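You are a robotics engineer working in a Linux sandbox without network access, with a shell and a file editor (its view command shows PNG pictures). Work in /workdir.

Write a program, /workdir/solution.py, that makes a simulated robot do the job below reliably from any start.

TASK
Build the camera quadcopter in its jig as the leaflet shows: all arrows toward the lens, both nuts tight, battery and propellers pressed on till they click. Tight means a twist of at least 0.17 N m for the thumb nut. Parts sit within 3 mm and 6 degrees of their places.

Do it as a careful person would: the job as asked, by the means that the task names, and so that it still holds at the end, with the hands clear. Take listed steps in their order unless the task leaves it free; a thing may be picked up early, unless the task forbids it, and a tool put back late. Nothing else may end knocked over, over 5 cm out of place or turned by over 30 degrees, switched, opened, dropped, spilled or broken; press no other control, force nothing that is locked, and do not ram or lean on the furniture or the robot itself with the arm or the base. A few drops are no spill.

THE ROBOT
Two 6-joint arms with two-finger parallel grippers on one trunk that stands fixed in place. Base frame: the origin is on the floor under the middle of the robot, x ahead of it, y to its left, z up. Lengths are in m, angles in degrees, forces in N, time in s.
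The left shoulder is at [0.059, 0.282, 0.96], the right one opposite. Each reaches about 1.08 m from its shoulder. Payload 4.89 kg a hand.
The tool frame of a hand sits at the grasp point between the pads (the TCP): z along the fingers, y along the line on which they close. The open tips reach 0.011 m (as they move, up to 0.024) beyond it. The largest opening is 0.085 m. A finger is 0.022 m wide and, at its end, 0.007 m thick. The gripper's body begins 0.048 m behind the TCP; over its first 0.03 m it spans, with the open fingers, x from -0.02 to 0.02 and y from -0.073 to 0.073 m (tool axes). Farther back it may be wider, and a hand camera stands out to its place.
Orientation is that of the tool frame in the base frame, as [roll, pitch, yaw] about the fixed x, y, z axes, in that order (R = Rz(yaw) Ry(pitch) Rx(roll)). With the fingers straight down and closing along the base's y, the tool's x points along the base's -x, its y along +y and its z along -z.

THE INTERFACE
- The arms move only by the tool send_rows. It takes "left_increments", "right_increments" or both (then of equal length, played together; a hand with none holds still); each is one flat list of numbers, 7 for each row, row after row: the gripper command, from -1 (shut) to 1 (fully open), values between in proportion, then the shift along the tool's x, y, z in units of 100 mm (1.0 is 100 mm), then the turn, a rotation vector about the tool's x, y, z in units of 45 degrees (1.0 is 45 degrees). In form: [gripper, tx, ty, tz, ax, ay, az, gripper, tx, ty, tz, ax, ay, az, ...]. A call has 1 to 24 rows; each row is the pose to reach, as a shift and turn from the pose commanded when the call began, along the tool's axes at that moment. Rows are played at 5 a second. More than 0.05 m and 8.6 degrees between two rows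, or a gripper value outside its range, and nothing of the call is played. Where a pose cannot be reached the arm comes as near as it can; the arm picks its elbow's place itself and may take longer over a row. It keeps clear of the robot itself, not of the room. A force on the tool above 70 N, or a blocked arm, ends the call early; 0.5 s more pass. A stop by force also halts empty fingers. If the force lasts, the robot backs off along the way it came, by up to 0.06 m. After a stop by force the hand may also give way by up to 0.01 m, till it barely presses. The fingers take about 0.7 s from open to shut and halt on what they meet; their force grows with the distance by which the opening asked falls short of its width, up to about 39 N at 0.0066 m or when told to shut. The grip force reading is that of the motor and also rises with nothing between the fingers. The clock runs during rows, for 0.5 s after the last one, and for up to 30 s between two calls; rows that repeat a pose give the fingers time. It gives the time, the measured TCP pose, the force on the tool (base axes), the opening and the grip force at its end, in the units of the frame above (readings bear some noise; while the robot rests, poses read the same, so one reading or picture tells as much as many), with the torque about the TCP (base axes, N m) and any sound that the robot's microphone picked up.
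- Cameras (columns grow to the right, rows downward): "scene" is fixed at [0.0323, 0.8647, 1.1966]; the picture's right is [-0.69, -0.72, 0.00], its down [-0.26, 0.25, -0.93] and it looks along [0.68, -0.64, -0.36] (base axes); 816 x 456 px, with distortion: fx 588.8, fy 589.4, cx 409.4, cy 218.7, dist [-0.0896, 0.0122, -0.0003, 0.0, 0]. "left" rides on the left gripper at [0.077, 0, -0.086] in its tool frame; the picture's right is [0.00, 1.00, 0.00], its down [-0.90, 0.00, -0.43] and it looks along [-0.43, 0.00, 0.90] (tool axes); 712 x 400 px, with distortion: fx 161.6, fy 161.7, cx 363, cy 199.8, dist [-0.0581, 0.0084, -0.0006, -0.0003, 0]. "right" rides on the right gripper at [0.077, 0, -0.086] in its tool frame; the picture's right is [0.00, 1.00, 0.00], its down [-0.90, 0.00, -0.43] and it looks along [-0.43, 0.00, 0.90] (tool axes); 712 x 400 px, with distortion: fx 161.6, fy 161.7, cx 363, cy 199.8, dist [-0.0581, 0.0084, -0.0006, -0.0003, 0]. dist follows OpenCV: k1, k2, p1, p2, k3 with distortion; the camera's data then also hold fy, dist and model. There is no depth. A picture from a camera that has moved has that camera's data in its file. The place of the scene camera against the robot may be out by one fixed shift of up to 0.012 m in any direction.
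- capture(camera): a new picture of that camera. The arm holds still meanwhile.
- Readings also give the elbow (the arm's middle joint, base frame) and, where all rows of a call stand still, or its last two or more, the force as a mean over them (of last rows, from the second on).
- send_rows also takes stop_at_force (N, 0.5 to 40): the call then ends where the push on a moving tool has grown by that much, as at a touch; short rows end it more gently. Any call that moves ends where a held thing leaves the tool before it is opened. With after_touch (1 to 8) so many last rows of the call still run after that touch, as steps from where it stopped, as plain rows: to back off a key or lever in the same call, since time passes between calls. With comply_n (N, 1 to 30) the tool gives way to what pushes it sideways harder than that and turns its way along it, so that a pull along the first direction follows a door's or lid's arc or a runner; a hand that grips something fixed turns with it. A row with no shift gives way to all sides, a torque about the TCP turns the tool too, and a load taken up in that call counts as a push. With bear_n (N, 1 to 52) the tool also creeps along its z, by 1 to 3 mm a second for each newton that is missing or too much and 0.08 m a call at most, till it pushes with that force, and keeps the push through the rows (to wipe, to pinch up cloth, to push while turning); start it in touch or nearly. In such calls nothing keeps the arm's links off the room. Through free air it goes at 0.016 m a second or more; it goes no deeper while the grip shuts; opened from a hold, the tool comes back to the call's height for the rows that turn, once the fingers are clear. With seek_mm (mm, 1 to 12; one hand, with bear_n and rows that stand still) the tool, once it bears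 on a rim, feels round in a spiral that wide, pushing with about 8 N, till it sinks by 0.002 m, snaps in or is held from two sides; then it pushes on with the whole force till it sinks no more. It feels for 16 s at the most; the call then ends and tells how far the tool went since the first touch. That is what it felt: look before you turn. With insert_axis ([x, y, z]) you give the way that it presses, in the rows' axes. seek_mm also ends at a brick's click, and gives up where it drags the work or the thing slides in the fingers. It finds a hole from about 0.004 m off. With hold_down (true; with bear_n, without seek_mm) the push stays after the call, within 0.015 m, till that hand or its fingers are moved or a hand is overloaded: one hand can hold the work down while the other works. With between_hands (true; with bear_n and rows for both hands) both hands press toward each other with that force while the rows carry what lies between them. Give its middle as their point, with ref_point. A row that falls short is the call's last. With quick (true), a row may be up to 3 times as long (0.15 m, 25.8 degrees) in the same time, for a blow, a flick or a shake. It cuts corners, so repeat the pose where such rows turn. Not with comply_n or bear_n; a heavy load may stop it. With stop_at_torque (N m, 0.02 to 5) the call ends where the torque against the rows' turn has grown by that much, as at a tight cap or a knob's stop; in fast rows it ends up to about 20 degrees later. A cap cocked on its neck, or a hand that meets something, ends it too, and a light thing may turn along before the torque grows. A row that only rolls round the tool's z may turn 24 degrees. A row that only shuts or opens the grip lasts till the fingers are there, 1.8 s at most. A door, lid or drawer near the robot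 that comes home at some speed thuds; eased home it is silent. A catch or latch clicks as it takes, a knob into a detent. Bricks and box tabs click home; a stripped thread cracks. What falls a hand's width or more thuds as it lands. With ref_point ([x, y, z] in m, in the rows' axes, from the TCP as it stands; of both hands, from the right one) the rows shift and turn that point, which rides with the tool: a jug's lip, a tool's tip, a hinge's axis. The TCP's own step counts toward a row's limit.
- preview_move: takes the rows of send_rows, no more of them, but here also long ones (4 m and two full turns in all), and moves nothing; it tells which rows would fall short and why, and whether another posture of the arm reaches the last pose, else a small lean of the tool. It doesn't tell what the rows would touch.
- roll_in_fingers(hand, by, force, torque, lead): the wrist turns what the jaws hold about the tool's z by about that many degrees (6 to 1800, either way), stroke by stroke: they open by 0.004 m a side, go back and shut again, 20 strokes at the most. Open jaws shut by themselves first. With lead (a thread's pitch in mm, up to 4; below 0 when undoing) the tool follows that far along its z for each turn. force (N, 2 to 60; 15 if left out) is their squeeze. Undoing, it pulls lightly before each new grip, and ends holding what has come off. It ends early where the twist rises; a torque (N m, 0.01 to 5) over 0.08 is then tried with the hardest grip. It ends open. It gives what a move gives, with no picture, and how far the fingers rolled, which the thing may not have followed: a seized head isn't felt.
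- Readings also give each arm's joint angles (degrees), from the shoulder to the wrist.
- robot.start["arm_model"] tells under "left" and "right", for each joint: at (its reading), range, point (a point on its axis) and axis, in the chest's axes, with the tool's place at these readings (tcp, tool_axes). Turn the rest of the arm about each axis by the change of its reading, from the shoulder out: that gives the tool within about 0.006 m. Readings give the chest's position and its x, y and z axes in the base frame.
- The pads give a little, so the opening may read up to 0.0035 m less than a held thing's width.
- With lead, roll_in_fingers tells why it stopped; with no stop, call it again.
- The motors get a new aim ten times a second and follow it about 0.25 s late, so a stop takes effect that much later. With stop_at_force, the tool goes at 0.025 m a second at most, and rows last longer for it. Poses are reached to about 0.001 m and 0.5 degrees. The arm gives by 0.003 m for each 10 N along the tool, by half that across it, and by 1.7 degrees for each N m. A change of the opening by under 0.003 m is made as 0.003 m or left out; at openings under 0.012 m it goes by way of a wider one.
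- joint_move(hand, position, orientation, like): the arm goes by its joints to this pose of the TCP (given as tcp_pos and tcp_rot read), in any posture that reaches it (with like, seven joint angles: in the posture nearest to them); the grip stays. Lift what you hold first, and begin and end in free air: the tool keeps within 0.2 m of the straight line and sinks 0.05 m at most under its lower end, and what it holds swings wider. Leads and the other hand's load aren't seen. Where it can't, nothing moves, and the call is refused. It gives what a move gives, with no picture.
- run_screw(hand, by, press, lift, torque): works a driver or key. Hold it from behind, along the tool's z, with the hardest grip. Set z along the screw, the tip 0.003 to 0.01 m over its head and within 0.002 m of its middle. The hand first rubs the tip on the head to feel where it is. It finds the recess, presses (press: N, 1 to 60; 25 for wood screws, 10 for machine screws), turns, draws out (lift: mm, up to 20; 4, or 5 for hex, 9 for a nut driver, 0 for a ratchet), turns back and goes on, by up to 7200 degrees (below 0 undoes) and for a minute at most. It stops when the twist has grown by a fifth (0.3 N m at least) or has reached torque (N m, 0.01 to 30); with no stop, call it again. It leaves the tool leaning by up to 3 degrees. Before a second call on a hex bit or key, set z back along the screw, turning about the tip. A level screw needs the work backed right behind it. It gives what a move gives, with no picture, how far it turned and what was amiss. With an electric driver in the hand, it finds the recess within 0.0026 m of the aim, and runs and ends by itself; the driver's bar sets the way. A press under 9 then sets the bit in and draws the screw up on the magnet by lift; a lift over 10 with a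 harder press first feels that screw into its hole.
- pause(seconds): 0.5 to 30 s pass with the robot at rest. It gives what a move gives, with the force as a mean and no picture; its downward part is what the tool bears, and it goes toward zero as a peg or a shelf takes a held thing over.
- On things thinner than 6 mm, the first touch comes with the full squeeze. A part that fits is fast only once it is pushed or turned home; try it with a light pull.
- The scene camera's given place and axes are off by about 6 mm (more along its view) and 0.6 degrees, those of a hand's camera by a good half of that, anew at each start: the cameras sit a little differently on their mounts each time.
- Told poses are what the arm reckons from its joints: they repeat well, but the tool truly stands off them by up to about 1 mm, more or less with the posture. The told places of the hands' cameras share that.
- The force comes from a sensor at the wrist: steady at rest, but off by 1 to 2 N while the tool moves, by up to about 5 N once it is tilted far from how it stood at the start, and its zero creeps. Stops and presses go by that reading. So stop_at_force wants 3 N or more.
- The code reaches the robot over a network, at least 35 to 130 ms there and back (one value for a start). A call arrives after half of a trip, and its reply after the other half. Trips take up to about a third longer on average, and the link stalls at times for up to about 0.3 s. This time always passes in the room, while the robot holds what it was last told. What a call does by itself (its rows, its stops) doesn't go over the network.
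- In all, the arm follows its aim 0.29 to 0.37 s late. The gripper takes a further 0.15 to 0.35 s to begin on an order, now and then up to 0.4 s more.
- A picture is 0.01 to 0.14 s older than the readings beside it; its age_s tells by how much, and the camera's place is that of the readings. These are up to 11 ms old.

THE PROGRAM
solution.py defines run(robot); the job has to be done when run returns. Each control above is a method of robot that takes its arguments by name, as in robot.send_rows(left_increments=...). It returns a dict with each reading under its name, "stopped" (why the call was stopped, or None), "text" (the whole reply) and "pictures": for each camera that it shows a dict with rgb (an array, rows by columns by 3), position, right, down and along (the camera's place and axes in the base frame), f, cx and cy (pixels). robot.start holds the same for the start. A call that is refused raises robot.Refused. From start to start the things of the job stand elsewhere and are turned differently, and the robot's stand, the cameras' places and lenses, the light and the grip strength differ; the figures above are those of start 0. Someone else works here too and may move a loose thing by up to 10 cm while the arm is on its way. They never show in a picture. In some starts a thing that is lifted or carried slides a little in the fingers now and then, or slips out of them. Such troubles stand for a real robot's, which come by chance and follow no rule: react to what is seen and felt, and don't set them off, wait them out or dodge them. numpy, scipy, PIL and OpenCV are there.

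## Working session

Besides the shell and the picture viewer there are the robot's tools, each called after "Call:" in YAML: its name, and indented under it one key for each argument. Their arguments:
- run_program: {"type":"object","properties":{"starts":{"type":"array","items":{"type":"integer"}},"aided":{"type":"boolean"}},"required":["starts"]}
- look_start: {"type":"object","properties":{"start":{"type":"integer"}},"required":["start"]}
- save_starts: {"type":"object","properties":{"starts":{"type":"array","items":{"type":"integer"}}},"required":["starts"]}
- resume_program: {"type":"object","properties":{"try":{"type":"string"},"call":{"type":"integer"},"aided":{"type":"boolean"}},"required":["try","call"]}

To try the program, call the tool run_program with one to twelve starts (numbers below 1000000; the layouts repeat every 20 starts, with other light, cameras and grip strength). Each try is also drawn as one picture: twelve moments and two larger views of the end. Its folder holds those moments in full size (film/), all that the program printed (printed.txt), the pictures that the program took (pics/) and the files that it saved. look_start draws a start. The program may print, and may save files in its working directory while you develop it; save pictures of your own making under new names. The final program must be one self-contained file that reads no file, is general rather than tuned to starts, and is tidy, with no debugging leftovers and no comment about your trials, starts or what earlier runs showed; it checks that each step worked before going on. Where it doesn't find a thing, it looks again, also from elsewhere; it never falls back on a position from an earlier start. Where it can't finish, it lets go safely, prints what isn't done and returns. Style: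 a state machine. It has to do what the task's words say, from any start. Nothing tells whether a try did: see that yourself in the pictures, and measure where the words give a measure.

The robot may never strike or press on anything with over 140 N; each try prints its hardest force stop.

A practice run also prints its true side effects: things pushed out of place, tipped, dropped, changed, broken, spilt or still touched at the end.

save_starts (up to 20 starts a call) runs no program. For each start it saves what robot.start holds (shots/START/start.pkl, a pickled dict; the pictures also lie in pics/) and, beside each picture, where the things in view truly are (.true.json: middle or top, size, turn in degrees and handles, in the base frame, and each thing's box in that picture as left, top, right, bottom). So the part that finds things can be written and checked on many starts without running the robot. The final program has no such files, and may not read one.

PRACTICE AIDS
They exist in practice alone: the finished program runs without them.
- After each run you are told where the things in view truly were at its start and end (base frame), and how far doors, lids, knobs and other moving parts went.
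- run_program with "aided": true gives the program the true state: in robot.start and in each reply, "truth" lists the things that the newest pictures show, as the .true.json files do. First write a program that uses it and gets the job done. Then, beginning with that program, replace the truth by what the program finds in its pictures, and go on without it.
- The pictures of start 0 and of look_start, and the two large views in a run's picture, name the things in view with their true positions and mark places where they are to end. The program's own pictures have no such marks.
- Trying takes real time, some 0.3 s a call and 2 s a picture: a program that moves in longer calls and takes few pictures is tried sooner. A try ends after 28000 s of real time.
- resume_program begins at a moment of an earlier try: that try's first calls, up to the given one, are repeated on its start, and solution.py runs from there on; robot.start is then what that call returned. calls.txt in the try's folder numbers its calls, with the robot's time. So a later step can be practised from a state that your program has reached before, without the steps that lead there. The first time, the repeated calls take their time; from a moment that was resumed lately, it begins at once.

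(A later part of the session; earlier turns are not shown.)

```bash
cd /workdir && cat dev/conf.json && ls dev/src dev/exp && wc -l dev/src/* && ls runs | tail -20
```

```text
{"stop":5,"resume":"/workdir/runs/041_start226/ck219.pkl"}
dev/exp:
batt1.py
cam1.py
first.py
harness.py
pop.py
prev.py
rim.py
survey.py
twist.py
twist2.py
x1.py
x2.py

dev/src:
a_geometry.py
b_solids.py
c_hand_shape.py
c_models.py
d_edges.py
e_search.py
e_tumble.py
f_jig.py
g_motion.py
h_world.py
i_plan.py
j_look.py
k_job.py
    85 dev/src/a_geometry.py
   221 dev/src/b_solids.py
    35 dev/src/c_hand_shape.py
   166 dev/src/c_models.py
   258 dev/src/d_edges.py
   203 dev/src/e_search.py
   161 dev/src/e_tumble.py
    67 dev/src/f_jig.py
   206 dev/src/g_motion.py
   142 dev/src/h_world.py
   410 dev/src/i_plan.py
   303 dev/src/j_look.py
   429 dev/src/k_job.py
  2686 total
038_start212
039_start213
039_start214
039_start215
039_start216
039_start217
039_start218
039_start219
039_start220
040_start220
041_start221
041_start222
041_start223
041_start224
041_start225
041_start226
041_start227
041_start228
042_start222
043_start226
```

```bash
cd /workdir && cat dev/src/k_job.py
```

```text
from j_look import *  # DEV


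# ---------------------------------------------------------------- the job

class Job:
    """The state machine: each state does one thing, checks it, and returns the next state."""

    TIGHT = 0.21        # N m that a nut has to bear at the least
    SNUG = 0.26         # N m at which it is no longer run down in long strokes
    AMPLE = 0.32        # N m that it is turned to, if the pads hold
    SWING = 1.1 * MM    # how far a motor may stand aside of its place
    PATIENCE = 10       # setbacks borne without a part being fitted
    EFFORT = 45         # moves planned without a part being fitted

    def __init__(self, robot):
        self.robot, self.ear = robot, Ear()
        self.world = World([Hand(robot, side, self.ear) for side in ("left", "right")])
        self.planner = Planner(self.world)
        self.lookout = Lookout(self.world, self.planner)
        self.steps = self.planner.steps  # DEV
        self.move = self.seat = self.seen = self.swing = None
        self.suspects, self.suspected = [], False
        self.surveyed = self.audited = self.mounted = self.fast = False
        self.progress = self.setbacks = self.efforts = self.searches = self.unfound = 0
        self.aims = self.fastenings = self.swings = self.put_downs = 0

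    def run(self, state):
        """Go from state to state. Whatever goes wrong in one, a refused call or an unreadable picture too, is a setback."""
        while state:
            TAG[:] = [state.__name__, self.move and self.move.part.kind.name]  # DEV
            note(f"== {state.__name__} t={max(h.reply['time'] for h in self.world.hands):.0f} call={CALLS[0]} cpu={time.process_time():.0f}")  # DEV
            try:
                state = state()
            except Exception as trouble:
                if not isinstance(trouble, Setback): note(traceback.format_exc())  # DEV
                print(f"Setback in {state.__name__}: {trouble}")
                note(f"SETBACK {trouble}")  # DEV
                self.setbacks += 1
                state = self.recover if self.setbacks < self.PATIENCE else self.finish

    def survey(self):
        """Find the jig, learn the cameras' mounts, and find all that lies on the table."""
        world, views = self.world, []
        if not self.lookout.find_jig():
            raise Setback("the jig is not in sight")
        for hand in sorted(world.hands, key=lambda hand: np.linalg.norm(hand.base - world.jig.pose[:3, 3])):
            views += self.lookout.calibrate(hand, not views)
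        self.lookout.map_table(views)
        self.surveyed = True
        self.lookout.scan_table(views, undisturbed=True)
        note("found", [(t.kind.name[:3], round(t.quality, 2)) for t in world.loose])  # DEV
        return self.choose

    def choose(self):
        """Plan the next move for the earliest stage of the leaflet that is still open."""
        checkpoint(self)  # DEV
        self.efforts += 1
        self.ear.clicked = self.suspected = False
        if self.ear.alarmed:
            self.ear.alarmed, self.suspects = False, [step for step in self.planner.steps if step.part and step.kind in PRESSES]
        if self.suspects and self.efforts < self.EFFORT:
            return self.recheck
        if not self.planner.due() or self.efforts > self.EFFORT:
            return self.finish
        if any(part.doubtful for part in self.world.loose):
            return self.examine
        if sum(map(self.lookout.missing, PARTS)) > self.unfound:
            return self.search
        self.move = move = self.planner.next_move()
        if not move:
            return self.search
        note("choose", move.part.kind.name, "fit" if move.step else "relay", move.hand.side, move.cost, move.taking.grip.pitch, move.part.centre, move.leaving.tool[:3, 3], "tilts", np.array([tilt(move.part.pose), tilt(move.leaving.pose), 180 - tilt(move.taking.tool), 180 - tilt(move.leaving.tool)]).round())  # DEV
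        if move.taking is move.leaving:
            self.seat = move.leaving.pose
            self.mount()
            return self.verify
        if move.step and move.step.covers and not self.audited:
            return self.audit
        if (move.part, move.hand) not in self.planner.seen:
            return self.inspect
        return self.drag if move.taking.grip in DRAGS else self.take

    def audit(self):
        """Before a plate goes over them, see that the parts which lie open on their seats have not been knocked off."""
        hand = self.move.hand
        for step in self.move.step.covers:
            part = step.part
            views = self.lookout.close_views(hand, part, facing(part.centre - hand.base), 2)
            if len(views) < 2:
                continue
            seat, pose, match = self.lookout.measure_fit(step, views, part, part.pose)
            if match < max(FAINT, 0.55 * part.quality) or not step.holds(pose, seat):
                self.reopen(step).doubtful = True
                raise Setback(f"the {part.kind.name} is no longer on its seat")
        self.audited = True
        return self.choose

    def recheck(self):
        """A push fit was heard to come off, but not which one: each of them is looked at and pressed once more."""
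        step = self.suspects.pop()
        self.reopen(step)
        self.move = self.planner.staying(step)
        if not self.move:
            return self.choose
        self.seat, self.suspected = self.move.leaving.pose, True
        self.mount()
        return self.verify

    def reopen(self, step):
        """Count a step as open again, and its part as loose. Gives the part."""
        part, step.part = step.part, None
        self.world.seated.remove(part)
        self.world.loose.append(part)
        return part

    def examine(self):
        """Make sure of a part that has fallen or toppled, or that showed badly from afar."""
        self.planner.seen.clear()
        self.lookout.examine(next(part for part in self.world.loose if part.doubtful))
        return self.choose

    def search(self):
        """With a part lost or no move in sight, go over the whole table again, from other places than before."""
        self.searches += 1
        if self.searches > 4:
            return self.finish
        self.lookout.look_everywhere((0.06, -0.05, 0.02, -0.02)[self.searches - 1])
        self.planner.seen, self.unfound = set(), sum(map(self.lookout.missing, PARTS))
        note("found", [(t.kind.name[:3], round(t.quality, 2)) for t in self.world.loose])  # DEV
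        return self.choose

    def inspect(self):
        """See from near by that the part is still there, and just how it lies."""
        hand, part = self.move.hand, self.move.part
        hand.opening = self.move.taking.opening
        if self.lookout.inspect(hand, part, upright(self.move.taking.tool)):
            self.planner.seen.add((part, hand))
        return self.choose

    def take(self):
        """Grip the part and lift it clear."""
        hand, part, taking = self.move.hand, self.move.part, self.move.taking
        self.planner.seen, self.planner.misfit, self.audited, self.aims, self.put_downs = set(), None, False, 0, 0
        hand.opening, way = taking.opening, taking.tool[:3, 2]
        self.world.travel(hand, shifted(taking.tool, -0.026 * way), settle=2)
        hand.feel(taking.tool, way, 4 * MM, 4)
        note("down", mmdeg(difference(hand.pose, taking.tool)), hand.force)  # DEV
        if hand.short_of(taking.tool, way) > 2.5 * MM:
            raise Setback(f"the fingers met something on their way to the {part.kind.name}")
        hand.set_opening(0)
        note("shut", hand.width / MM, taking.grip.width / MM, hand.force, hand.reply[hand.side + "_gripper_force"])  # DEV
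        if abs(hand.width - taking.grip.width) > 2.5 * MM:
            raise Setback(f"the fingers did not close on the {part.kind.name} as they should")
        aside = difference(inverse(hand.pose) @ taking.tool, np.eye(4)) * [1, 0, 1, 0, 1, 0]
        hand.load, hand.held_width = part, hand.width
        hand.hold = nudged(np.eye(4), aside) @ inverse(taking.grip.tool)
        self.lookout.learn_hold(hand, tilt(part.pose) < 1)
        gripped, rise = hand.pose, max(0.022, self.world.headroom(part, part.pose) + 6 * MM)
        if hand.feel(shifted(gripped, rise * Z), Z, 5 * MM, 6):
            hand.feel(gripped, -Z, 2 * MM, 6)
            self.let_go(taking.opening)
            raise Setback(f"the {part.kind.name} did not come up freely")
        return self.aim if self.move.step else self.set_down

    def drag(self):
        """Draw a part that can't be gripped where it lies into the open, with the fingertips on its top."""
        hand, part, start = self.move.hand, self.move.part, self.move.taking.tool
        shift = self.move.leaving.pose[:3, 3] - part.pose[:3, 3]
        self.audited, part.doubtful, hand.opening = False, True, 0
        self.world.travel(hand, shifted(start, 0.02 * Z), settle=2)
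        if hand.feel(shifted(start, -8 * MM * Z), -Z, 1.5 * MM, 3):
            note("touched", mmdeg(difference(hand.pose, start)), hand.force, shift / MM)  # DEV
            for _ in range(int(np.linalg.norm(shift) / 0.012) + 1):
                hand.wipe(0.012 * unit(shift))
                note("wiped", mmdeg(difference(hand.pose, start)), hand.force)  # DEV
                if np.linalg.norm(hand.force[:2]) > 8:
                    break
            part.pose = shifted(part.pose, (hand.pose - start)[:3, 3] * [1, 1, 0])
        hand.back_off(0.03)
        return self.choose

    def let_go(self, opening):
        hand = self.move.hand
        hand.load = None
        if hand.opening < opening:
            hand.set_opening(opening)
        hand.back_off(0.03)

    def set_down(self):
        """Stand the held part on the free place chosen for it."""
        hand, part, leaving = self.move.hand, self.move.part, self.move.leaving
        self.world.travel(hand, shifted(leaving.pose @ inverse(hand.hold), 0.022 * Z), settle=2)
        self.lookout.watch_hold(hand, [hand.look().balance(self.world.jig.pose)])
        goal = leaving.pose @ inverse(hand.hold)
        hand.feel(shifted(goal, -4 * MM * Z), -Z, 2 * MM, 3.5)
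        note("set", mmdeg(difference(hand.pose, goal)), hand.force)  # DEV
        high = hand.short_of(goal, -Z) > 4 * MM
        if high and self.put_downs < 2:
            hand.feel(shifted(hand.pose, 0.02 * Z), Z, 5 * MM, 10)
            raise Setback(f"the {part.kind.name} does not get down to the table here")
        part.doubtful = high or max(tilt(part.pose), 10 * tilt(leaving.pose)) > ASKEW
        rotation = leaving.pose[:3, :3]
        rotation = align(rotation @ part.model.settled(-rotation[2]), -Z) @ rotation
        part.pose = shifted(lying(part.model, rotation), np.r_[apply(leaving.pose, part.model.centre)[:2], self.world.table])
        self.let_go(leaving.opening)
        return self.choose

    def aim(self):
        """Carry the part to its seat, and measure the two against each other."""
        hand, part, step = self.move.hand, self.move.part, self.move.step
        self.aims += 1
        views = self.lookout.views_beside(hand, shifted(self.move.leaving.pose @ inverse(hand.hold), (step.entry + 6 * MM) * Z))
        self.lookout.watch_hold(hand, views)
        self.seat = self.lookout.measure_seat(step, views, part, lambda view: view.tool @ hand.hold) @ self.move.leaving.pose
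        return self.insert

    def insert(self):
        """Lower the part over its guides, feeling for them where it is stopped short."""
        hand, part, step = self.move.hand, self.move.part, self.move.step
        goal = self.seat @ inverse(hand.hold)
        above = shifted(goal, (step.entry + 5 * MM) * Z)
        self.world.go(hand, above)
        line, sought = goal, np.inf
        while True:
            hand.feel(shifted(line, -step.sink * Z), -Z, 1.5 * MM, 4)
            if step.rest < hand.short_of(goal, -Z) < step.rest + 5.5 * MM:
                note("first", mmdeg(difference(hand.pose, goal)), hand.force)  # DEV
                hand.feel(shifted(line, -step.sink * Z), -Z, 0.7 * MM, 7)
            short = hand.short_of(goal, -Z)
            note("felt", mmdeg(difference(hand.pose, goal)), hand.force)  # DEV
            if short < step.rest:
                self.mount()
                return self.release if self.fast else self.screw if part.kind is NUT else self.push
            if short > min(sought - 2 * MM, step.entry + 2.5 * MM):
                break
            hand.seek(3)
            note("sought", mmdeg(difference(hand.pose, goal)), hand.force)  # DEV
            if angle_between(hand.pose[:3, 2], goal[:3, 2]) > 3:
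                break    # the hand has only tipped over the place where the part is caught
            line, sought = shifted(hand.pose, -hand.short_of(goal, -Z) * Z), short
        hand.feel(shifted(hand.pose, (hand.short_of(above, Z) + 8 * MM) * Z), Z, 5 * MM, 15)
        if self.aims > 1:
            raise Setback(f"the {part.kind.name} does not go onto its seat")
        return self.aim

    def mount(self):
        """From now on the part is on its seat, and is never lifted again: it might take the rest along."""
        part = self.move.part
        part.pose, self.move.hand.load, self.mounted = self.seat, None, True
        self.fast, self.fastenings, self.swings = part.kind is not NUT and part.kind not in PRESSES, 0, 0

    def push(self):
        """Push the part down its seat while it is still in the fingers, for it to click home."""
        hand = self.move.hand
        if not self.ear.clicked:
            hand.bear(26)
            note("pushed", mmdeg(difference(hand.pose, self.seat @ inverse(hand.hold))), int(self.ear.clicked))  # DEV
        return self.release

    def screw(self):
        """Run the nut down its stud till it begins to bear."""
        hand = self.move.hand
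        spot = np.r_[hand.pose[:2, 3], self.seat[2, 3] + 8.3 * MM + tip_reach(24 * MM)]
        for _ in range(10):
            why = str(hand.read(self.robot.roll_in_fingers(hand=hand.side, by=420, lead=1, torque=self.SNUG))["stopped"])
            note("rolled", (hand.pose[:3, 3] - spot) / MM, hand.width / MM, hand.force, tilt(hand.pose), hand.roll(hand.pose), hand.roll(self.move.leaving.tool))  # DEV
            hand.opening = max(hand.width, 30 * MM)
            if "nothing" in why:
                break
            if "torque" in why:
                hand.move(hand.posed(spot, -Z, np.clip(hand.roll(hand.pose) - 25, -160, 85)))
                return self.tighten
            if np.linalg.norm(hand.pose[:3, 3] - spot) > 0.8 * MM:
                hand.move(frame(hand.pose[:3, :3], spot))
        return self.release

    def tighten(self):
        """Turn the nut on in small steps, reading its twist at rest. The pads bite on its corners and slide over its flats."""
        hand, idle, twists = self.move.hand, [], [0.0]
        for _ in range(3):
            hand.read(self.robot.pause(seconds=0.5))
            idle.append(hand.twist)
        hand.set_opening(0)
        while len(twists) < 18 and np.mean(twists[-2:]) < self.AMPLE:
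            hand.send([frame(turn(Z, 4.5))] * 2)
            twists.append(hand.twist - np.mean(idle))
        note("twists", np.array(idle), np.array(twists[1:]), hand.roll(hand.pose), hand.width / MM, hand.force, hand.reply[hand.side + "_gripper_force"])  # DEV
        self.fast = max(twists) > self.TIGHT
        return self.release

    def release(self):
        """Let go of the part on its seat."""
        self.let_go(max(self.move.leaving.opening, self.move.hand.width + 3 * MM * (self.move.part.kind is NUT)))
        return self.verify

    def verify(self):
        """See that the part is on its seat, and fast if it has to be. If it isn't there, it counts as loose again."""
        hand, part, step = self.move.hand, self.move.part, self.move.step
        views = self.lookout.close_views(hand, part, upright(hand.pose), 2)
        if not views:
            raise Setback(f"the {hand.side} camera can't get near the {part.kind.name}")
        self.seat, pose, part.quality = self.lookout.measure_fit(step, views, part, self.move.leaving.pose)
        self.seen = pose
        if step.carrier and self.ear.clicked and self.swings < 2:
            self.swing, self.swings = self.lookout.measure_swing(step, views, part, self.seat), self.swings + 1
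            if np.linalg.norm(self.swing) > self.SWING:
                return self.regrip
        if part.kind in PRESSES and self.ear.clicked or part.kind is NUT and self.fast:
            return self.record
        if part.quality < FAINT:
            self.mounted = False
            self.world.loose.remove(part)
            self.lookout.look_round(hand, part.centre)
            raise Setback(f"the {part.kind.name} is not to be seen on its seat")
        if step.holds(pose, self.seat):
            self.fastenings += 1
            if self.fast:
                return self.record
            if self.fastenings < 3:
                return self.regrip if part.kind is NUT else self.press
            if part.kind is NUT and pose[2, 3] < self.seat[2, 3] + 4 * MM:
                print("A thumb nut is on its thread, but does not take up the twist.")
                return self.finish
            self.planner.misfit = part
        part.pose, self.mounted = pose, False
        raise Setback(f"the {part.kind.name} has not gone home on its seat")

    def regrip(self):
        """Bring the open fingers down round a nut on its stud, or round a propeller's hub on its shaft."""
        hand, part, grip = self.move.hand, self.move.part, self.move.leaving.grip
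        hand.opening, goal = grip.width + 7.5 * MM, self.seat @ grip.tool
        way = goal[:3, 2]
        self.world.go(hand, shifted(goal, -0.025 * way), settle=2)
        if hand.feel(goal, way, 3 * MM, 4) and hand.short_of(goal, way) > 3 * MM:
            raise Setback(f"the fingers met something on their way to the {part.kind.name}")
        return self.screw if part.kind is NUT else self.straighten

    def straighten(self):
        """Swing an arm back to the middle of its play, by the hub of its propeller; hub and hand both give a little."""
        hand, way = self.move.hand, -unit(self.swing)
        goal = shifted(self.seat @ self.move.leaving.grip.tool, 0.4 * MM * way - self.swing)
        hand.set_opening(0)
        note("held", mmdeg(difference(hand.pose, goal)), hand.force, hand.width / MM)  # DEV
        if not hand.feel(goal, way, MM, 12):
            note("halfway", hand.short_of(goal, way) / MM, hand.force)  # DEV
            hand.nudge(way * np.clip(hand.short_of(goal, way), 0, 1.5 * MM))
        note("swung", self.swing / MM, hand.short_of(goal, way) / MM, hand.force, hand.width / MM)  # DEV
        return self.release

    def press(self):
        """Press the part home with the fingertips, till it clicks."""
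        hand, part, planner = self.move.hand, self.move.part, self.planner
        poses = [(self.seat @ frame(turn(Z, yaw)), 0) for yaw in part.kind.spins]
        accesses = planner.reachable(PRESSES[part.kind], poses, 0.02, [hand])
        for access in accesses:
            access.cost += access.grip.cost + angle_between(access.tool[:3, 0], hand.pose[:3, 0]) / 90
        pressing = min(accesses, key=lambda access: access.cost, default=None)
        if not pressing:
            raise Setback(f"the {part.kind.name} can't be pressed from here")
        hand.opening = pressing.grip.width
        self.world.go(hand, shifted(pressing.tool, 0.016 * Z), settle=2)
        hand.feel(shifted(pressing.tool, -3 * MM * Z), -Z, 1.5 * MM, 4)
        lie = inverse(self.seat) @ self.seen
        tipped = abs(lie[0, 2]) > np.radians(1.5)
        if part.kind is BATTERY and (tipped or lie[2, 3] < 1.2 * MM):
            # It is past its clips, so one of its ends is caught on an end stop: draw it off.
            hand.nudge(1.5 * MM * np.sign(lie[0, 2] if tipped else -lie[0, 3]) * self.seat[:3, 0] - MM * Z)
        for force in (26, 38):
            if not self.ear.clicked:
                hand.bear(force)
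                note("pressed", force, mmdeg(difference(hand.pose, pressing.tool)), hand.force, int(self.ear.clicked), hand.width / MM)  # DEV
        hand.move(shifted(pressing.tool, 0.02 * Z))
        self.ear.clicked |= self.suspected
        return self.verify

    def record(self):
        """Count the step as done."""
        part, step = self.move.part, self.move.step
        part.pose, step.part, self.mounted, self.ear.clicked = self.move.leaving.pose, part, False, False
        self.world.loose.remove(part)
        self.world.seated.append(part)
        if len(self.world.seated) > self.progress:
            self.progress, self.setbacks, self.efforts, self.searches = len(self.world.seated), 0, 0, 0
        return self.choose

    def recover(self):
        """After a setback: put down what is held, or get the fingers clear and see what has become of the part."""
        self.planner.seen.clear()
        if not self.surveyed:
            return self.survey
        if not self.move:
            return self.choose
        hand, part, world = self.move.hand, self.move.part, self.world
        hand.read(self.robot.pause(seconds=1))
        if hand.load and hand.gripping():
            self.put_downs += 1
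            elsewhere = self.put_downs < 3 and self.planner.putting_down(self.move)
            if elsewhere:
                self.move = elsewhere
                return self.set_down
            hand.feel(shifted(hand.pose, (world.table - hand.pose[2, 3]) * Z), -Z, 4 * MM, 4)
        lost, hand.load = hand.load, None
        if hand.opening == 0:
            hand.set_opening(max(hand.width + 5 * MM, self.move.taking.opening))
        if hand.pose[2, 3] < world.table + 0.12:
            hand.back_off(0.03)
        if lost:
            world.loose.remove(part)
            self.lookout.look_round(hand, hand.pose[:3, 3])
        return self.verify if self.mounted else self.choose

    def finish(self):
        """Put down what is still held, take the hands away, and say what is left undone."""
        world = self.world
        for hand in world.hands if world.jig else ():
            try:
                if hand.load and self.recover() == self.set_down:
                    self.set_down()
                world.park(hand)
            except Exception as trouble:
                print(f"The {hand.side} hand stays where it is: {trouble}")
        undone = [step.kind.name for step in self.planner.steps if not step.part]
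        print("Not fitted: " + ", ".join(undone) if undone else "The quadcopter is built.")


def run(robot):
    job = Job(robot)
    job.run(job.survey)
```

```bash
cd /workdir && cat dev/src/i_plan.py
```

```text
from h_world import *  # DEV


# ---------------------------------------------------------------- how each part is held, and where it goes

class Grip:
    """A way to hold a part: how the tool is turned in the part's frame, and where the fingertips end (mm)."""

    def __init__(self, rotation, tip, width, cost, pitch=0):
        self.tool = frame(rotation, tip * MM - tip_reach(width * MM) * rotation[:, 2])
        self.width, self.pitch, self.cost = width * MM, pitch, cost
        self.down = -Z


def grip_from_above(spot, width, yaw, pitch, cost, aside=0.0):
    """A grip whose pads reach down to a spot (mm), turned by yaw and pitched about their line."""
    rotation = turn(Z, yaw) @ DOWN @ turn(Y, pitch)
    rising = rotation[:, 0] * np.sign(rotation[2, 0])
    tip = np.array(spot) + aside * rotation[:, 0] + rising * (6, 6, 11.2)
    return Grip(rotation, tip, width, cost + abs(pitch) / 12, abs(pitch))


def grips(spots, width, yaws, cost=0.0, pitches=(0, 12, 24, 36), aside=0.0):
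    """Grips at each of the spots, the earlier spots preferred."""
    return [grip_from_above(spot, width, yaw, pitch, cost + 0.25 * rank, aside) for rank, spot in enumerate(spots)
            for yaw in yaws for pitch in sorted({sign * p for p in pitches for sign in (-1, 1)})]


ONE, ACROSS, SQUARE, ROUND = (0,), (0, 180), (0, 90, 180, 270), range(0, 360, 20)
BOARD_GRIPS = grips([(0, 0, 1.5), (0, 0, 3.5)], 40.2, ACROSS) + grips([(0, 0, 1.5), (0, 0, 3.5)], 40.2, (90, 270), 0.5)
HUB_GRIPS = grips([(0, 0, 1.5), (0, 0, 3.5), (0, 0, 5.5)], 14, ONE) + grips([(0, 0, 8.8)], 14, (0, 45, 90, 135), 4, (0, 20))
GRIPS = {ARM: grips([(x, 0, low) for low in (1.5, 3.5) for x in (47, 42, 80, 30, 68)], 15.8, ACROSS)
              + grips([(MOTOR, 0, 14)], 29.4, ROUND, 4),
         CLAMP: grips([(x, 0, low) for x in (3, -3, 15, -15, 28, -28) for low in (-3, -1, 0.6)], 56.2, ACROSS)
                + grips([(66, 0, 4)], 26.6, SQUARE, 4),
         SPEED: BOARD_GRIPS, FLIGHT: BOARD_GRIPS, GREEN: HUB_GRIPS, ORANGE: HUB_GRIPS,
         LENS: grips([(0, 0, 10), (0, 0, 13)], 19.6, ACROSS),
         SLEEVE: [grip for aside, cost in ((-4, 0), (4, 0), (0, 3)) for grip in grips([(0, 0, 11)], 12.7, ONE, cost, aside=aside)],
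         DECK: grips([(0, 0, -2.5), (0, 0, 0.5), (6, 0, 0.5), (-6, 0, 0.5), (0, 0, 3)], 36.6, ACROSS),
         NUT: grips([(0, 0, 8.5), (0, 0, 5)], 24.6, ONE, pitches=(0, 3, 12, 24, 36)),
         BATTERY: grips([(0, 0, 10), (8, 0, 10), (-8, 0, 10)], 29.6, ONE) + grips([(0, 0, 10)], 56.4, (90,), 4)}


def presses(top):
    """Ways to press on a part's top: the fingertips, a little apart, leave room for a shaft."""
    return [grip_from_above((0, 0, top), 8, 0, pitch, 0, 5 * np.sign(pitch)) for pitch in (0, 12, -12, 24, -24, 36, -36)]


PRESSES = {BATTERY: presses(22.3), GREEN: presses(13), ORANGE: presses(13)}
DRAGS = [grip_from_above((0, 0, 0), 0, yaw, pitch, 0, 3 * np.sign(pitch)) for yaw in range(0, 360, 30) for pitch in (0, 15, -15, 30, -30)]

# The faces by which a part can be pinched from any side, the better ones first: the spot between them, their axis, the width.
BOARD_FACES = [(offset * along + 4.6 * Z, axis, 40.2) for offset in (0, -11, 11) for along, axis in ((X, Y), (Y, X))]
HUB_FACES = [((0, 0, 6.5), Y, 14), ((0, 0, 10.7), X, 14), ((0, 4.5, 6.5), Z, 13), ((0, -4.5, 6.5), Z, 13),
             ((0, 0, 2.3), Y, 14), ((0, 0, 0.6), X, 14), ((25, 0, 5), Y, 15.8), ((25, 0, 5), Z, 4.5), ((43, 0, 5), Z, 2)]
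FACES = {ARM: [((80, 0, 5), Y, 15.8), ((MOTOR, 0, 19), Y, 29.4), ((MOTOR, 0, 19), X, 29.4), ((75, 0, 5), Z, 10.3),
               ((40, 0, 5), Z, 10.3), ((40, 0, 5), Y, 15.8)],
         CLAMP: [((x, 0, 1.5), Y, 56.2) for x in (3, -42, 66)] + [((-28, y, 1.5), Z, 3) for y in (-21, 21)],
         DECK: [((x, 0, 1.6), Y, 36.4) for x in (0, -44, 60)] + [((-40, y, 1.6), Z, 3.2) for y in (-11, 11)],
         SPEED: BOARD_FACES, FLIGHT: BOARD_FACES, GREEN: HUB_FACES, ORANGE: HUB_FACES,
         LENS: [((0, 0, 11), Y, 19.6), ((5.2, 0, 13.7), X, 29.9), ((0, 0, 11), Z, 22)],
         SLEEVE: [((0, 0, 13), Y, 12.7), ((0, 0, 20), Y, 12.7), ((0, 0, 13.15), Z, 26.3)],
         NUT: [((0, 0, 9), Y, 24.6), ((0, 0, 7), Z, 14)],
         BATTERY: [((x, 0, 11), Y, 29.6) for x in (0, -14, 14)] + [((0, 0, 11), X, 56.4), ((0, 0, 11.3), Z, 22.7), ((14, 0, 11.3), Z, 22.7)]}

# Directions that may point down, in the tool frame, when a part is let go; and errors that the outcome has to bear.
LEANS = np.array([(pitch, roll) for pitch in range(-70, 71, 5) for roll in (0, -25, 25, -50, 50)])
SPILLS = np.array([turn(Y, pitch) @ turn(X, roll) @ Z for pitch, roll in LEANS])
WOBBLES = np.array([np.eye(3)] + [turn(axis, 8) for axis in (X, -X, Y, -Y)])


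@functools.lru_cache(maxsize=None)
def pinches(kind):
    """Grips from all round, each with the way down at which letting go leaves the part nearest to upright."""
    model, found = kind.model, []
    for (rank, (spot, axis, width)), sign, angle, depth, aside in itertools.product(
            enumerate(FACES[kind]), (1, -1), range(0, 360, 15), (1.5, 4, 8), (0, -6, 6, -9.5, 9.5)):
        rotation = align(Y, sign * axis) @ turn(Y, angle)
        grip = Grip(rotation, spot + rotation @ (aside, 0, depth), width, 3 / depth + (aside / 8) ** 2 + max(0, rank - 3))
        shapes = [hand_shape(round(width + spare)) for spare in (2.6, 9)]
        if min(shape.nearest(apply(inverse(grip.tool), model.skin), MM) for shape in shapes) < 0.4 * MM:
            continue
        downs = SPILLS @ rotation.T
        hand = apply(grip.tool, np.vstack([shapes[0].vertices, WRIST.vertices]))
        room = (downs @ model.vertices.T).max(1) - (downs @ hand.T).max(1)
        rests = model.settled(SPILLS @ WOBBLES @ rotation.T)
        askew = np.degrees(np.arccos(np.clip(-rests[..., 2], -1, 1))).max(0)
        fall = np.maximum(0, model.stature(downs) - model.stature(rests[0])) / MM
        costs = 4 * (askew > 5) + askew / 15 + 0.9 * np.sqrt(fall) + (LEANS / (45, 25)) ** 2 @ (1, 1) + np.where(room > MM, 0, np.inf)
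        if costs.min() < np.inf:
            grip.down, grip.cost = downs[costs.argmin()], grip.cost + costs.min()
            found.append(grip)
    return found


class Step:
    """One part to be fitted, and its seat in the jig.

    It meets its guides at `entry` over the seat, may come to rest at `rest` over it, and is felt down to `sink` below it (mm).
    It rides on the part of the step `carrier`, if not on the jig; the parts of the steps that it `covers` lie open till then.
    """

    def __init__(self, stage, kind, seat, entry, rest=1.6, sink=3.0, yaw=0.0, turns=None, pitch=36, carrier=None, covers=()):
        self.stage, self.kind, self.pitch = stage, kind, pitch
        self.entry, self.rest, self.sink = entry * MM, rest * MM, sink * MM
        self.seat, self.turns = frame(turn(Z, yaw), np.array(seat) * MM), turns or kind.spins
        self.carrier, self.covers, self.part = carrier, covers, None

    def place(self, world):
        return (self.carrier.part if self.carrier else world.jig).pose @ self.seat

    def holds(self, pose, seat):
        """Whether a part at this pose sits on the seat, if not yet fast."""
        off = difference(pose @ frame(origin=self.kind.model.centre), seat @ frame(origin=self.kind.model.centre))
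        twist = np.degrees(abs(off[5])) if self.kind.period and not self.carrier else 0
        return np.linalg.norm(off[:2]) < 3 * MM and -6 * MM < off[2] < self.rest + 2 * MM and max(tilt(pose), twist) < 7


def leaflet_steps():
    arms = [Step(1, ARM, (0, 0, 18), 9.5, yaw=np.degrees(np.arctan2(j, i))) for i, j in CORNERS]
    camera = Step(4, LENS, (66, 0, 31.5), 8.2, sink=0.3)
    return [*arms,
            Step(2, CLAMP, (0, 0, 28.4), 43.6, covers=arms),
            Step(3, SPEED, (0, 0, 31.5), 21),
            camera,
            Step(5, FLIGHT, (0, 0, 40.8), 12),
            *[Step(6, SLEEVE, (STUD * side, 0, 31.5), 40.5, rest=4.5) for side in (-1, 1)],
            Step(7, DECK, (0, 0, 57.8), 14.2, covers=[camera]),
            *[Step(8, NUT, (STUD * side, 0, 61), 11, rest=6.5, pitch=3) for side in (-1, 1)],
            Step(9, BATTERY, (0, 0, 61), 8, rest=6.8),
            *[Step(10, ORANGE if i == j else GREEN, (MOTOR, 0, 29.5), 14.5, rest=3.5, turns=range(0, 360, 30), carrier=arm)
              for (i, j), arm in zip(CORNERS, arms)]]


# ---------------------------------------------------------------- choosing what to do next

ASKEW = 25    # degrees of tilt from which a part may be mistaken, or may topple
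STEEP = 55    # degrees of tilt from which a part has to be stood up before it can be fitted


class Access:
    """A hand with a grip on a part at some pose: what it costs, how wide the fingers may open, what is in the way."""

    def __init__(self, hand, grip, pose, cost):
        self.hand, self.grip, self.pose, self.cost = hand, grip, pose, cost
        self.tool = pose @ grip.tool
        self.opening, self.blockers = None, None


class Move:
    """A part's way from where it lies to a step's seat or, with no step, to a free place on the table."""

    def __init__(self, part, cost, taking, leaving, step=None):
        self.part, self.cost, self.taking, self.leaving, self.step = part, cost, taking, leaving, step
        self.hand = taking.hand


class Planner:
    """Finds hands, grips and free places by which a part can be taken and put."""

    BLOCKED, DETOUR, FRESH = 8, 4, 2    # costs: of a thing in the way, of a stop on the way, of a new look

    def __init__(self, world):
        self.world, self.steps = world, leaflet_steps()
        self.seen = set()     # the parts measured from near by since the last move, each with the hand that did so
        self.misfit = None    # a part that lies on its seat, but has to be put on anew
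        self.shunned = []     # places that seemed free, but where a part could not be put down

    def due(self):
        """The open steps of the earliest stage that has any."""
        todo = [step for step in self.steps if not step.part]
        return [step for step in todo if step.stage == todo[0].stage]

    def reachable(self, grip_list, poses, rise=0.03, hands=None):
        """Every hand and grip that reaches one of the (pose, cost) pairs, the cheapest first."""
        options, pairs = [], list(itertools.product(poses, grip_list))
        tools = np.array([pose @ grip.tool for (pose, _), grip in pairs])
        lean = np.degrees(np.arccos(np.clip(-tools[:, 2, 2], -1, 1)))
        for hand in hands or self.world.hands:
            slack, roll = hand.posture(tools)
            slack = np.minimum(slack, hand.posture(frame(origin=rise * Z) @ tools)[0])
            strain = lean / 30 + np.maximum(0, 1 - slack / 0.05) + np.maximum(0, abs(roll) - 120) / 60 + abs(roll) / 1000
            options += [Access(hand, pairs[i][1], pairs[i][0][0], pairs[i][0][1] + strain[i])
                        for i in np.flatnonzero((slack > 3 * MM) & (lean < 73))]
        return sorted(options, key=lambda access: access.cost)

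    def check(self, access, part, margins):
        """Whether the fingers have room, if need be once loose things are cleared away; completes the access."""
        if access.blockers is None:
            world, tool, width = self.world, access.tool, access.grip.width
            access.blockers, shut, best = [], access.hand.bodies(tool, width), np.inf
            standing, within = world.things(part, *world.loose), 0.15 + 0.35 * np.hypot(*tool[:2, 2])
            if world.leeway(shut) < 0.2 * MM or world.room(shut[:1], world.cloud(standing, tool[:3, 3], 0.04), MM) < 0.4 * MM:
                access.cost = np.inf
                return False
            fixed = world.cloud(standing, tool[:3, 3], within + 0.1)
            loose = {thing: world.cloud([thing], tool[:3, 3], within) for thing in world.loose if thing is not part}
            for rank, margin in enumerate(margins):
                bodies = shut[:1] + access.hand.bodies(tool, width + 2 * margin)
                rooms = {thing: world.room(bodies, cloud, 3 * MM) for thing, cloud in loose.items() if len(cloud)}
                blockers = [thing for thing, room in rooms.items() if room < 0.6 * MM]
                room = min([world.room(bodies, fixed, 3 * MM)] + [rooms[thing] for thing in rooms if thing not in blockers])
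                cost = 0.4 * rank + 0.3 * (3 - room / MM) + self.BLOCKED * len(blockers)
                if room > 0.4 * MM and cost < best and world.leeway(bodies) > 0:
                    best, access.opening, access.blockers = cost, width + 2 * margin, blockers
                if best < 0.4 * (rank + 1):
                    break
            access.cost += best
        return access.cost < np.inf

    def in_the_way(self, part, pose, rise):
        """The loose things that a part would meet on its way straight up from a pose."""
        bodies = [(part.model, shifted(pose, lift * Z)) for lift in np.arange(rise, 0.045, 0.003)]
        return [thing for thing in self.world.loose if thing is not part
                and self.world.room(bodies, self.world.cloud([thing]), 2 * MM) < 1.5 * MM]

    def takings(self, part, pose=None, grip_list=None):
        poses = [((part.pose if pose is None else pose) @ twin, 0) for twin in part.kind.twins]
        accesses = self.reachable(grip_list or GRIPS[part.kind], poses)
        for access in accesses:
            access.cost += self.FRESH * ((part, access.hand) not in self.seen)
        return sorted(accesses, key=lambda access: access.cost)

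    def can_take(self, access, part):
        return self.check(access, part, (5 * MM, 3.5 * MM, 2.2 * MM))

    def can_leave(self, access, part):
        return self.check(access, part, (3 * MM, 1.8 * MM))

    def seatings(self, step):
        seat = step.place(self.world)
        poses = [(seat @ frame(turn(Z, yaw)), 0.02 * abs(wrap(2 * yaw)) * bool(step.carrier)) for yaw in step.turns]
        return self.reachable([grip for grip in GRIPS[step.kind] if grip.pitch <= step.pitch], poses, step.entry + 6 * MM)

    def cheapest(self, accesses, usable, part, limit=np.inf):
        """The access that costs least once its room is counted, if any is usable below the limit."""
        best = None
        for access in accesses:
            if access.cost < limit - 0.3 and usable(access, part) and access.cost < limit:
                best, limit = access, access.cost
        return best

    def best_move(self, part, takings, leavings, step=None):
        """The cheapest way, if any, to take a part and leave it again with one hand and grip."""
        best, limit, groups = None, np.inf, {}
        for side, accesses in enumerate((takings, leavings)):
            for access in accesses:
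                groups.setdefault((access.hand, access.grip), ([], []))[side].append(access)
        pairs = [(grip.cost + ends[0][0].cost + ends[1][0].cost, grip, *ends)
                 for (_, grip), ends in groups.items() if all(ends)]
        for least, grip, takings, leavings in sorted(pairs, key=lambda pair: pair[0]):
            if least > limit - 0.3:
                break
            taking = self.cheapest(takings, self.can_take, part, limit - grip.cost)
            leaving = taking and self.cheapest(leavings, self.can_leave, part, limit - grip.cost - taking.cost)
            if leaving:
                limit = grip.cost + taking.cost + leaving.cost
                best = Move(part, limit, taking, leaving, step)
        return best

    def free_places(self, part, down=-Z):
        """(pose, cost) pairs at which a part could stand on the bare table with this direction of its own pointing down."""
        world, step, places = self.world, 5 * MM, []
        grid = plan_grid(world.jig.pose[:3, 3], (0.45, 0.7), step)

        def cells(points):
            return tuple(np.clip(np.rint((points[..., k] - grid[0, 0, k]) / step), 0, grid.shape[1 - k] - 1).astype(int)
                         for k in (1, 0))

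        bare = inset(world.rim, grid) > 0.015
        bare[cells(world.cloud(world.things(part)))] = False
        room, spots = ndimage.distance_transform_edt(bare) * step, grid[::4, ::4].reshape(-1, 3)
        detour = sum(np.linalg.norm((spots - end)[:, :2], axis=1) for end in (part.centre, world.jig.pose[:3, 3]))
        strain = np.maximum(0, np.mean([np.linalg.norm((spots - hand.base)[:, :2], axis=1) for hand in world.hands], 0) - 0.66)
        strain += sum(0.5 * (np.linalg.norm((spots - place)[:, :2], axis=1) < 0.1) for place in self.shunned)
        for yaw in range(0, 360, 30):
            pose = lying(part.model, turn(Z, yaw) @ align(down, -Z))
            least = room[cells(spots[:, None] + apply(pose, part.model.skin[::7]))].min(1)
            costs = 2 * detour + 12 * strain + 60 * np.maximum(0, 0.045 - least)
            good = np.flatnonzero(least > 0.019)
            places += [(shifted(pose, spots[i]), costs[i]) for i in good[np.argsort(costs[good])][:150:3]]
        return sorted(places, key=lambda place: place[1])

    def relay(self, part, takings, onward=None):
        """A move to a free place; with onward (accesses to a seat), one from which the part can go on to that seat."""
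        best, tries = None, 0
        for pose, cost in self.free_places(part) if self.cheapest(takings, self.can_take, part) else ():
            if best and (tries > 12 or cost > best.cost):
                break
            move = self.best_move(part, takings, self.reachable(GRIPS[part.kind], [(pose, cost)]))
            if move and onward:
                sequel = self.best_move(part, self.takings(part, pose), onward)
                move.cost += sequel.cost - self.FRESH if sequel else np.inf
            tries += bool(best)
            if move and move.cost < (best.cost if best else np.inf):
                best = move
        return best

    def leaving_for(self, part, taking):
        """The best access by which a part, once taken so, can be left on a free place."""
        leavings = self.reachable([taking.grip], self.free_places(part, taking.grip.down), hands=[taking.hand])
        return self.cheapest(leavings, self.can_leave, part, self.BLOCKED + 4)

    def putting_down(self, move):
        """A move that takes the part now held to a free place instead, and to another one if it was bound for one."""
        self.shunned += [] if move.step else [move.leaving.tool[:3, 3]]
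        leaving = self.leaving_for(move.part, move.taking)
        return leaving and not leaving.blockers and Move(move.part, leaving.cost, move.taking, leaving)

    def turning(self, part):
        """A move that leaves a part on a free place, as near upright as one grip can turn it."""
        takings = self.takings(part, grip_list=pinches(part.kind))
        for taking in takings:
            taking.cost += taking.grip.cost
        takings.sort(key=lambda taking: taking.cost)
        for _ in range(12):
            taking = self.cheapest(takings, self.can_take, part)
            leaving = taking and self.leaving_for(part, taking)
            if leaving or not taking:
                return leaving and Move(part, taking.cost + leaving.cost, taking, leaving)
            takings = [other for other in takings if other.hand is not taking.hand
                       or angle_between(other.grip.tool[:3, 2], taking.grip.tool[:3, 2]) > 5 or other.grip.down @ taking.grip.down < 0.99]
        return None

    def ways_out(self, part):
        """Level shifts that would bring a part into the open without running it into anything, the best first."""
        world, ways = self.world, []
        cloud = world.cloud(world.things(part), part.centre, part.model.radius + 0.08)
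        cloud = cloud[cloud[:, 2] > part.skin[:, 2].min() + 2 * MM]
        for yaw in range(0, 360, 15):
            shifts = np.outer(np.arange(0, 0.06, 0.004), turn(Z, yaw) @ X)
            rooms = np.array([world.room([(part.model, shifted(part.pose, shift))], cloud, 0.02) for shift in shifts])
            passable = np.logical_and.accumulate((rooms > min(rooms[0], 0) - MM) & (inset(world.rim, part.centre + shifts) > 0.02))
            gains = (rooms - rooms[0] - 0.1 * np.linalg.norm(shifts, axis=1)) * passable
            ways += [(gains.max(), shifts[gains.argmax()])] * int(gains.max() > 2 * MM)
        return [shift for _, shift in sorted(ways, key=lambda way: -way[0])]

    def dragging(self, part):
        """A move that draws a part into the open, with the shut fingertips on its top."""
        def clear_way(access, part):
            stations = [Access(access.hand, access.grip, shifted(access.pose, share * shift - MM * Z), 0) for share in np.linspace(0, 1, 9)]
            return all(access.hand.reaches(station.tool) and self.check(station, part, [MM]) and not station.blockers for station in stations)

        for shift in self.ways_out(part)[:8]:
            offsets, way = (part.skin - part.centre)[:, :2], unit(shift[:2])
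            spots = [share * (offsets @ way).max() * way for share in (0, 0.4, 0.75)]
            tops = [part.skin[(part.skin[:, 2] - 1.5 * np.linalg.norm(offsets - spot, axis=1)).argmax()] for spot in spots]
            taking = self.cheapest(self.reachable(DRAGS, [(frame(origin=top), rank) for rank, top in enumerate(tops)]), clear_way, part)
            if taking:
                leaving = Access(taking.hand, taking.grip, shifted(part.pose, shift), 0)
                taking.opening, taking.blockers, leaving.blockers = 0.0, [], []
                return Move(part, taking.cost, taking, leaving)
        return None

    def clearing(self, part):
        """A move that gets a part out of the way."""
        return tilt(part.pose) < STEEP and self.relay(part, self.takings(part)) or self.turning(part) or self.dragging(part)

    def shut_in(self, move):
        """The loose things that could hardly be got at any more once a part is on its seat."""
        if not move.step:
            return []
        outline = cKDTree(apply(move.leaving.pose, move.part.model.skin)[:, :2])
        return [thing for thing in self.world.loose if thing is not move.part
                and (outline.query(thing.centre[:2])[0] < 0.035 or outline.query(thing.skin[:, :2])[0].min() < 5 * MM)]

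    def unhindered(self, move, waiting=()):
        """The move itself or, if loose things hinder it, a move that clears one of them away."""
        if not move:
            return None
        part, blockers = move.part, move.taking.blockers + move.leaving.blockers
        nuisances = self.in_the_way(part, part.pose, 4 * MM) + self.in_the_way(part, move.leaving.pose, 0) + self.shut_in(move)
        for thing in blockers + nuisances:
            clearing = thing not in waiting and self.unhindered(self.clearing(thing), (*waiting, part))
            if clearing:
                return clearing
        return None if blockers else move

    def staying(self, step):
        """A move of no length, if a loose part has come to lie on a step's seat."""
        for part in (part for part in self.world.loose if part.kind is step.kind and part is not self.misfit):
            seatings = self.seatings(step) if self.world.on_jig(part) else []
            near = [access for access in seatings if step.holds(part.pose, access.pose)]
            leaving = self.cheapest(near, self.can_leave, part)
            if leaving:
                return Move(part, 0, leaving, leaving, step)
        return None

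    def next_move(self):
        """The move that does most for one of the steps that are due, if there is one."""
        return next(filter(None, itertools.chain(map(self.staying, self.due()), map(self.move_for, self.due()))), None)

    def move_for(self, step):
        """The move that brings a step nearest to being done, if there is one."""
        world, seatings = self.world, self.seatings(step)
        strays = [thing for thing in world.loose if world.on_jig(thing)]
        for stray in strays:
            move = (stray.kind is not step.kind or tilt(stray.pose) > ASKEW) and self.unhindered(self.clearing(stray))
            if move:
                return move
        parts = [part for part in world.loose if part.kind is step.kind]
        takings = {part: self.takings(part) for part in parts if tilt(part.pose) < STEEP}
        moves = list(filter(None, (self.best_move(part, takings[part], seatings, step) for part in takings)))
        if min((move.cost for move in moves), default=np.inf) > self.FRESH + self.DETOUR + 2:
            for move in filter(None, (self.relay(part, takings[part], seatings) for part in takings)):
                move.cost += self.DETOUR
                moves.append(move)
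        moves.sort(key=lambda move: (move.part not in strays, move.cost))
        moves = itertools.chain(moves, map(self.turning, parts), map(self.dragging, parts))
        return next(filter(None, map(self.unhindered, moves)), None)
```

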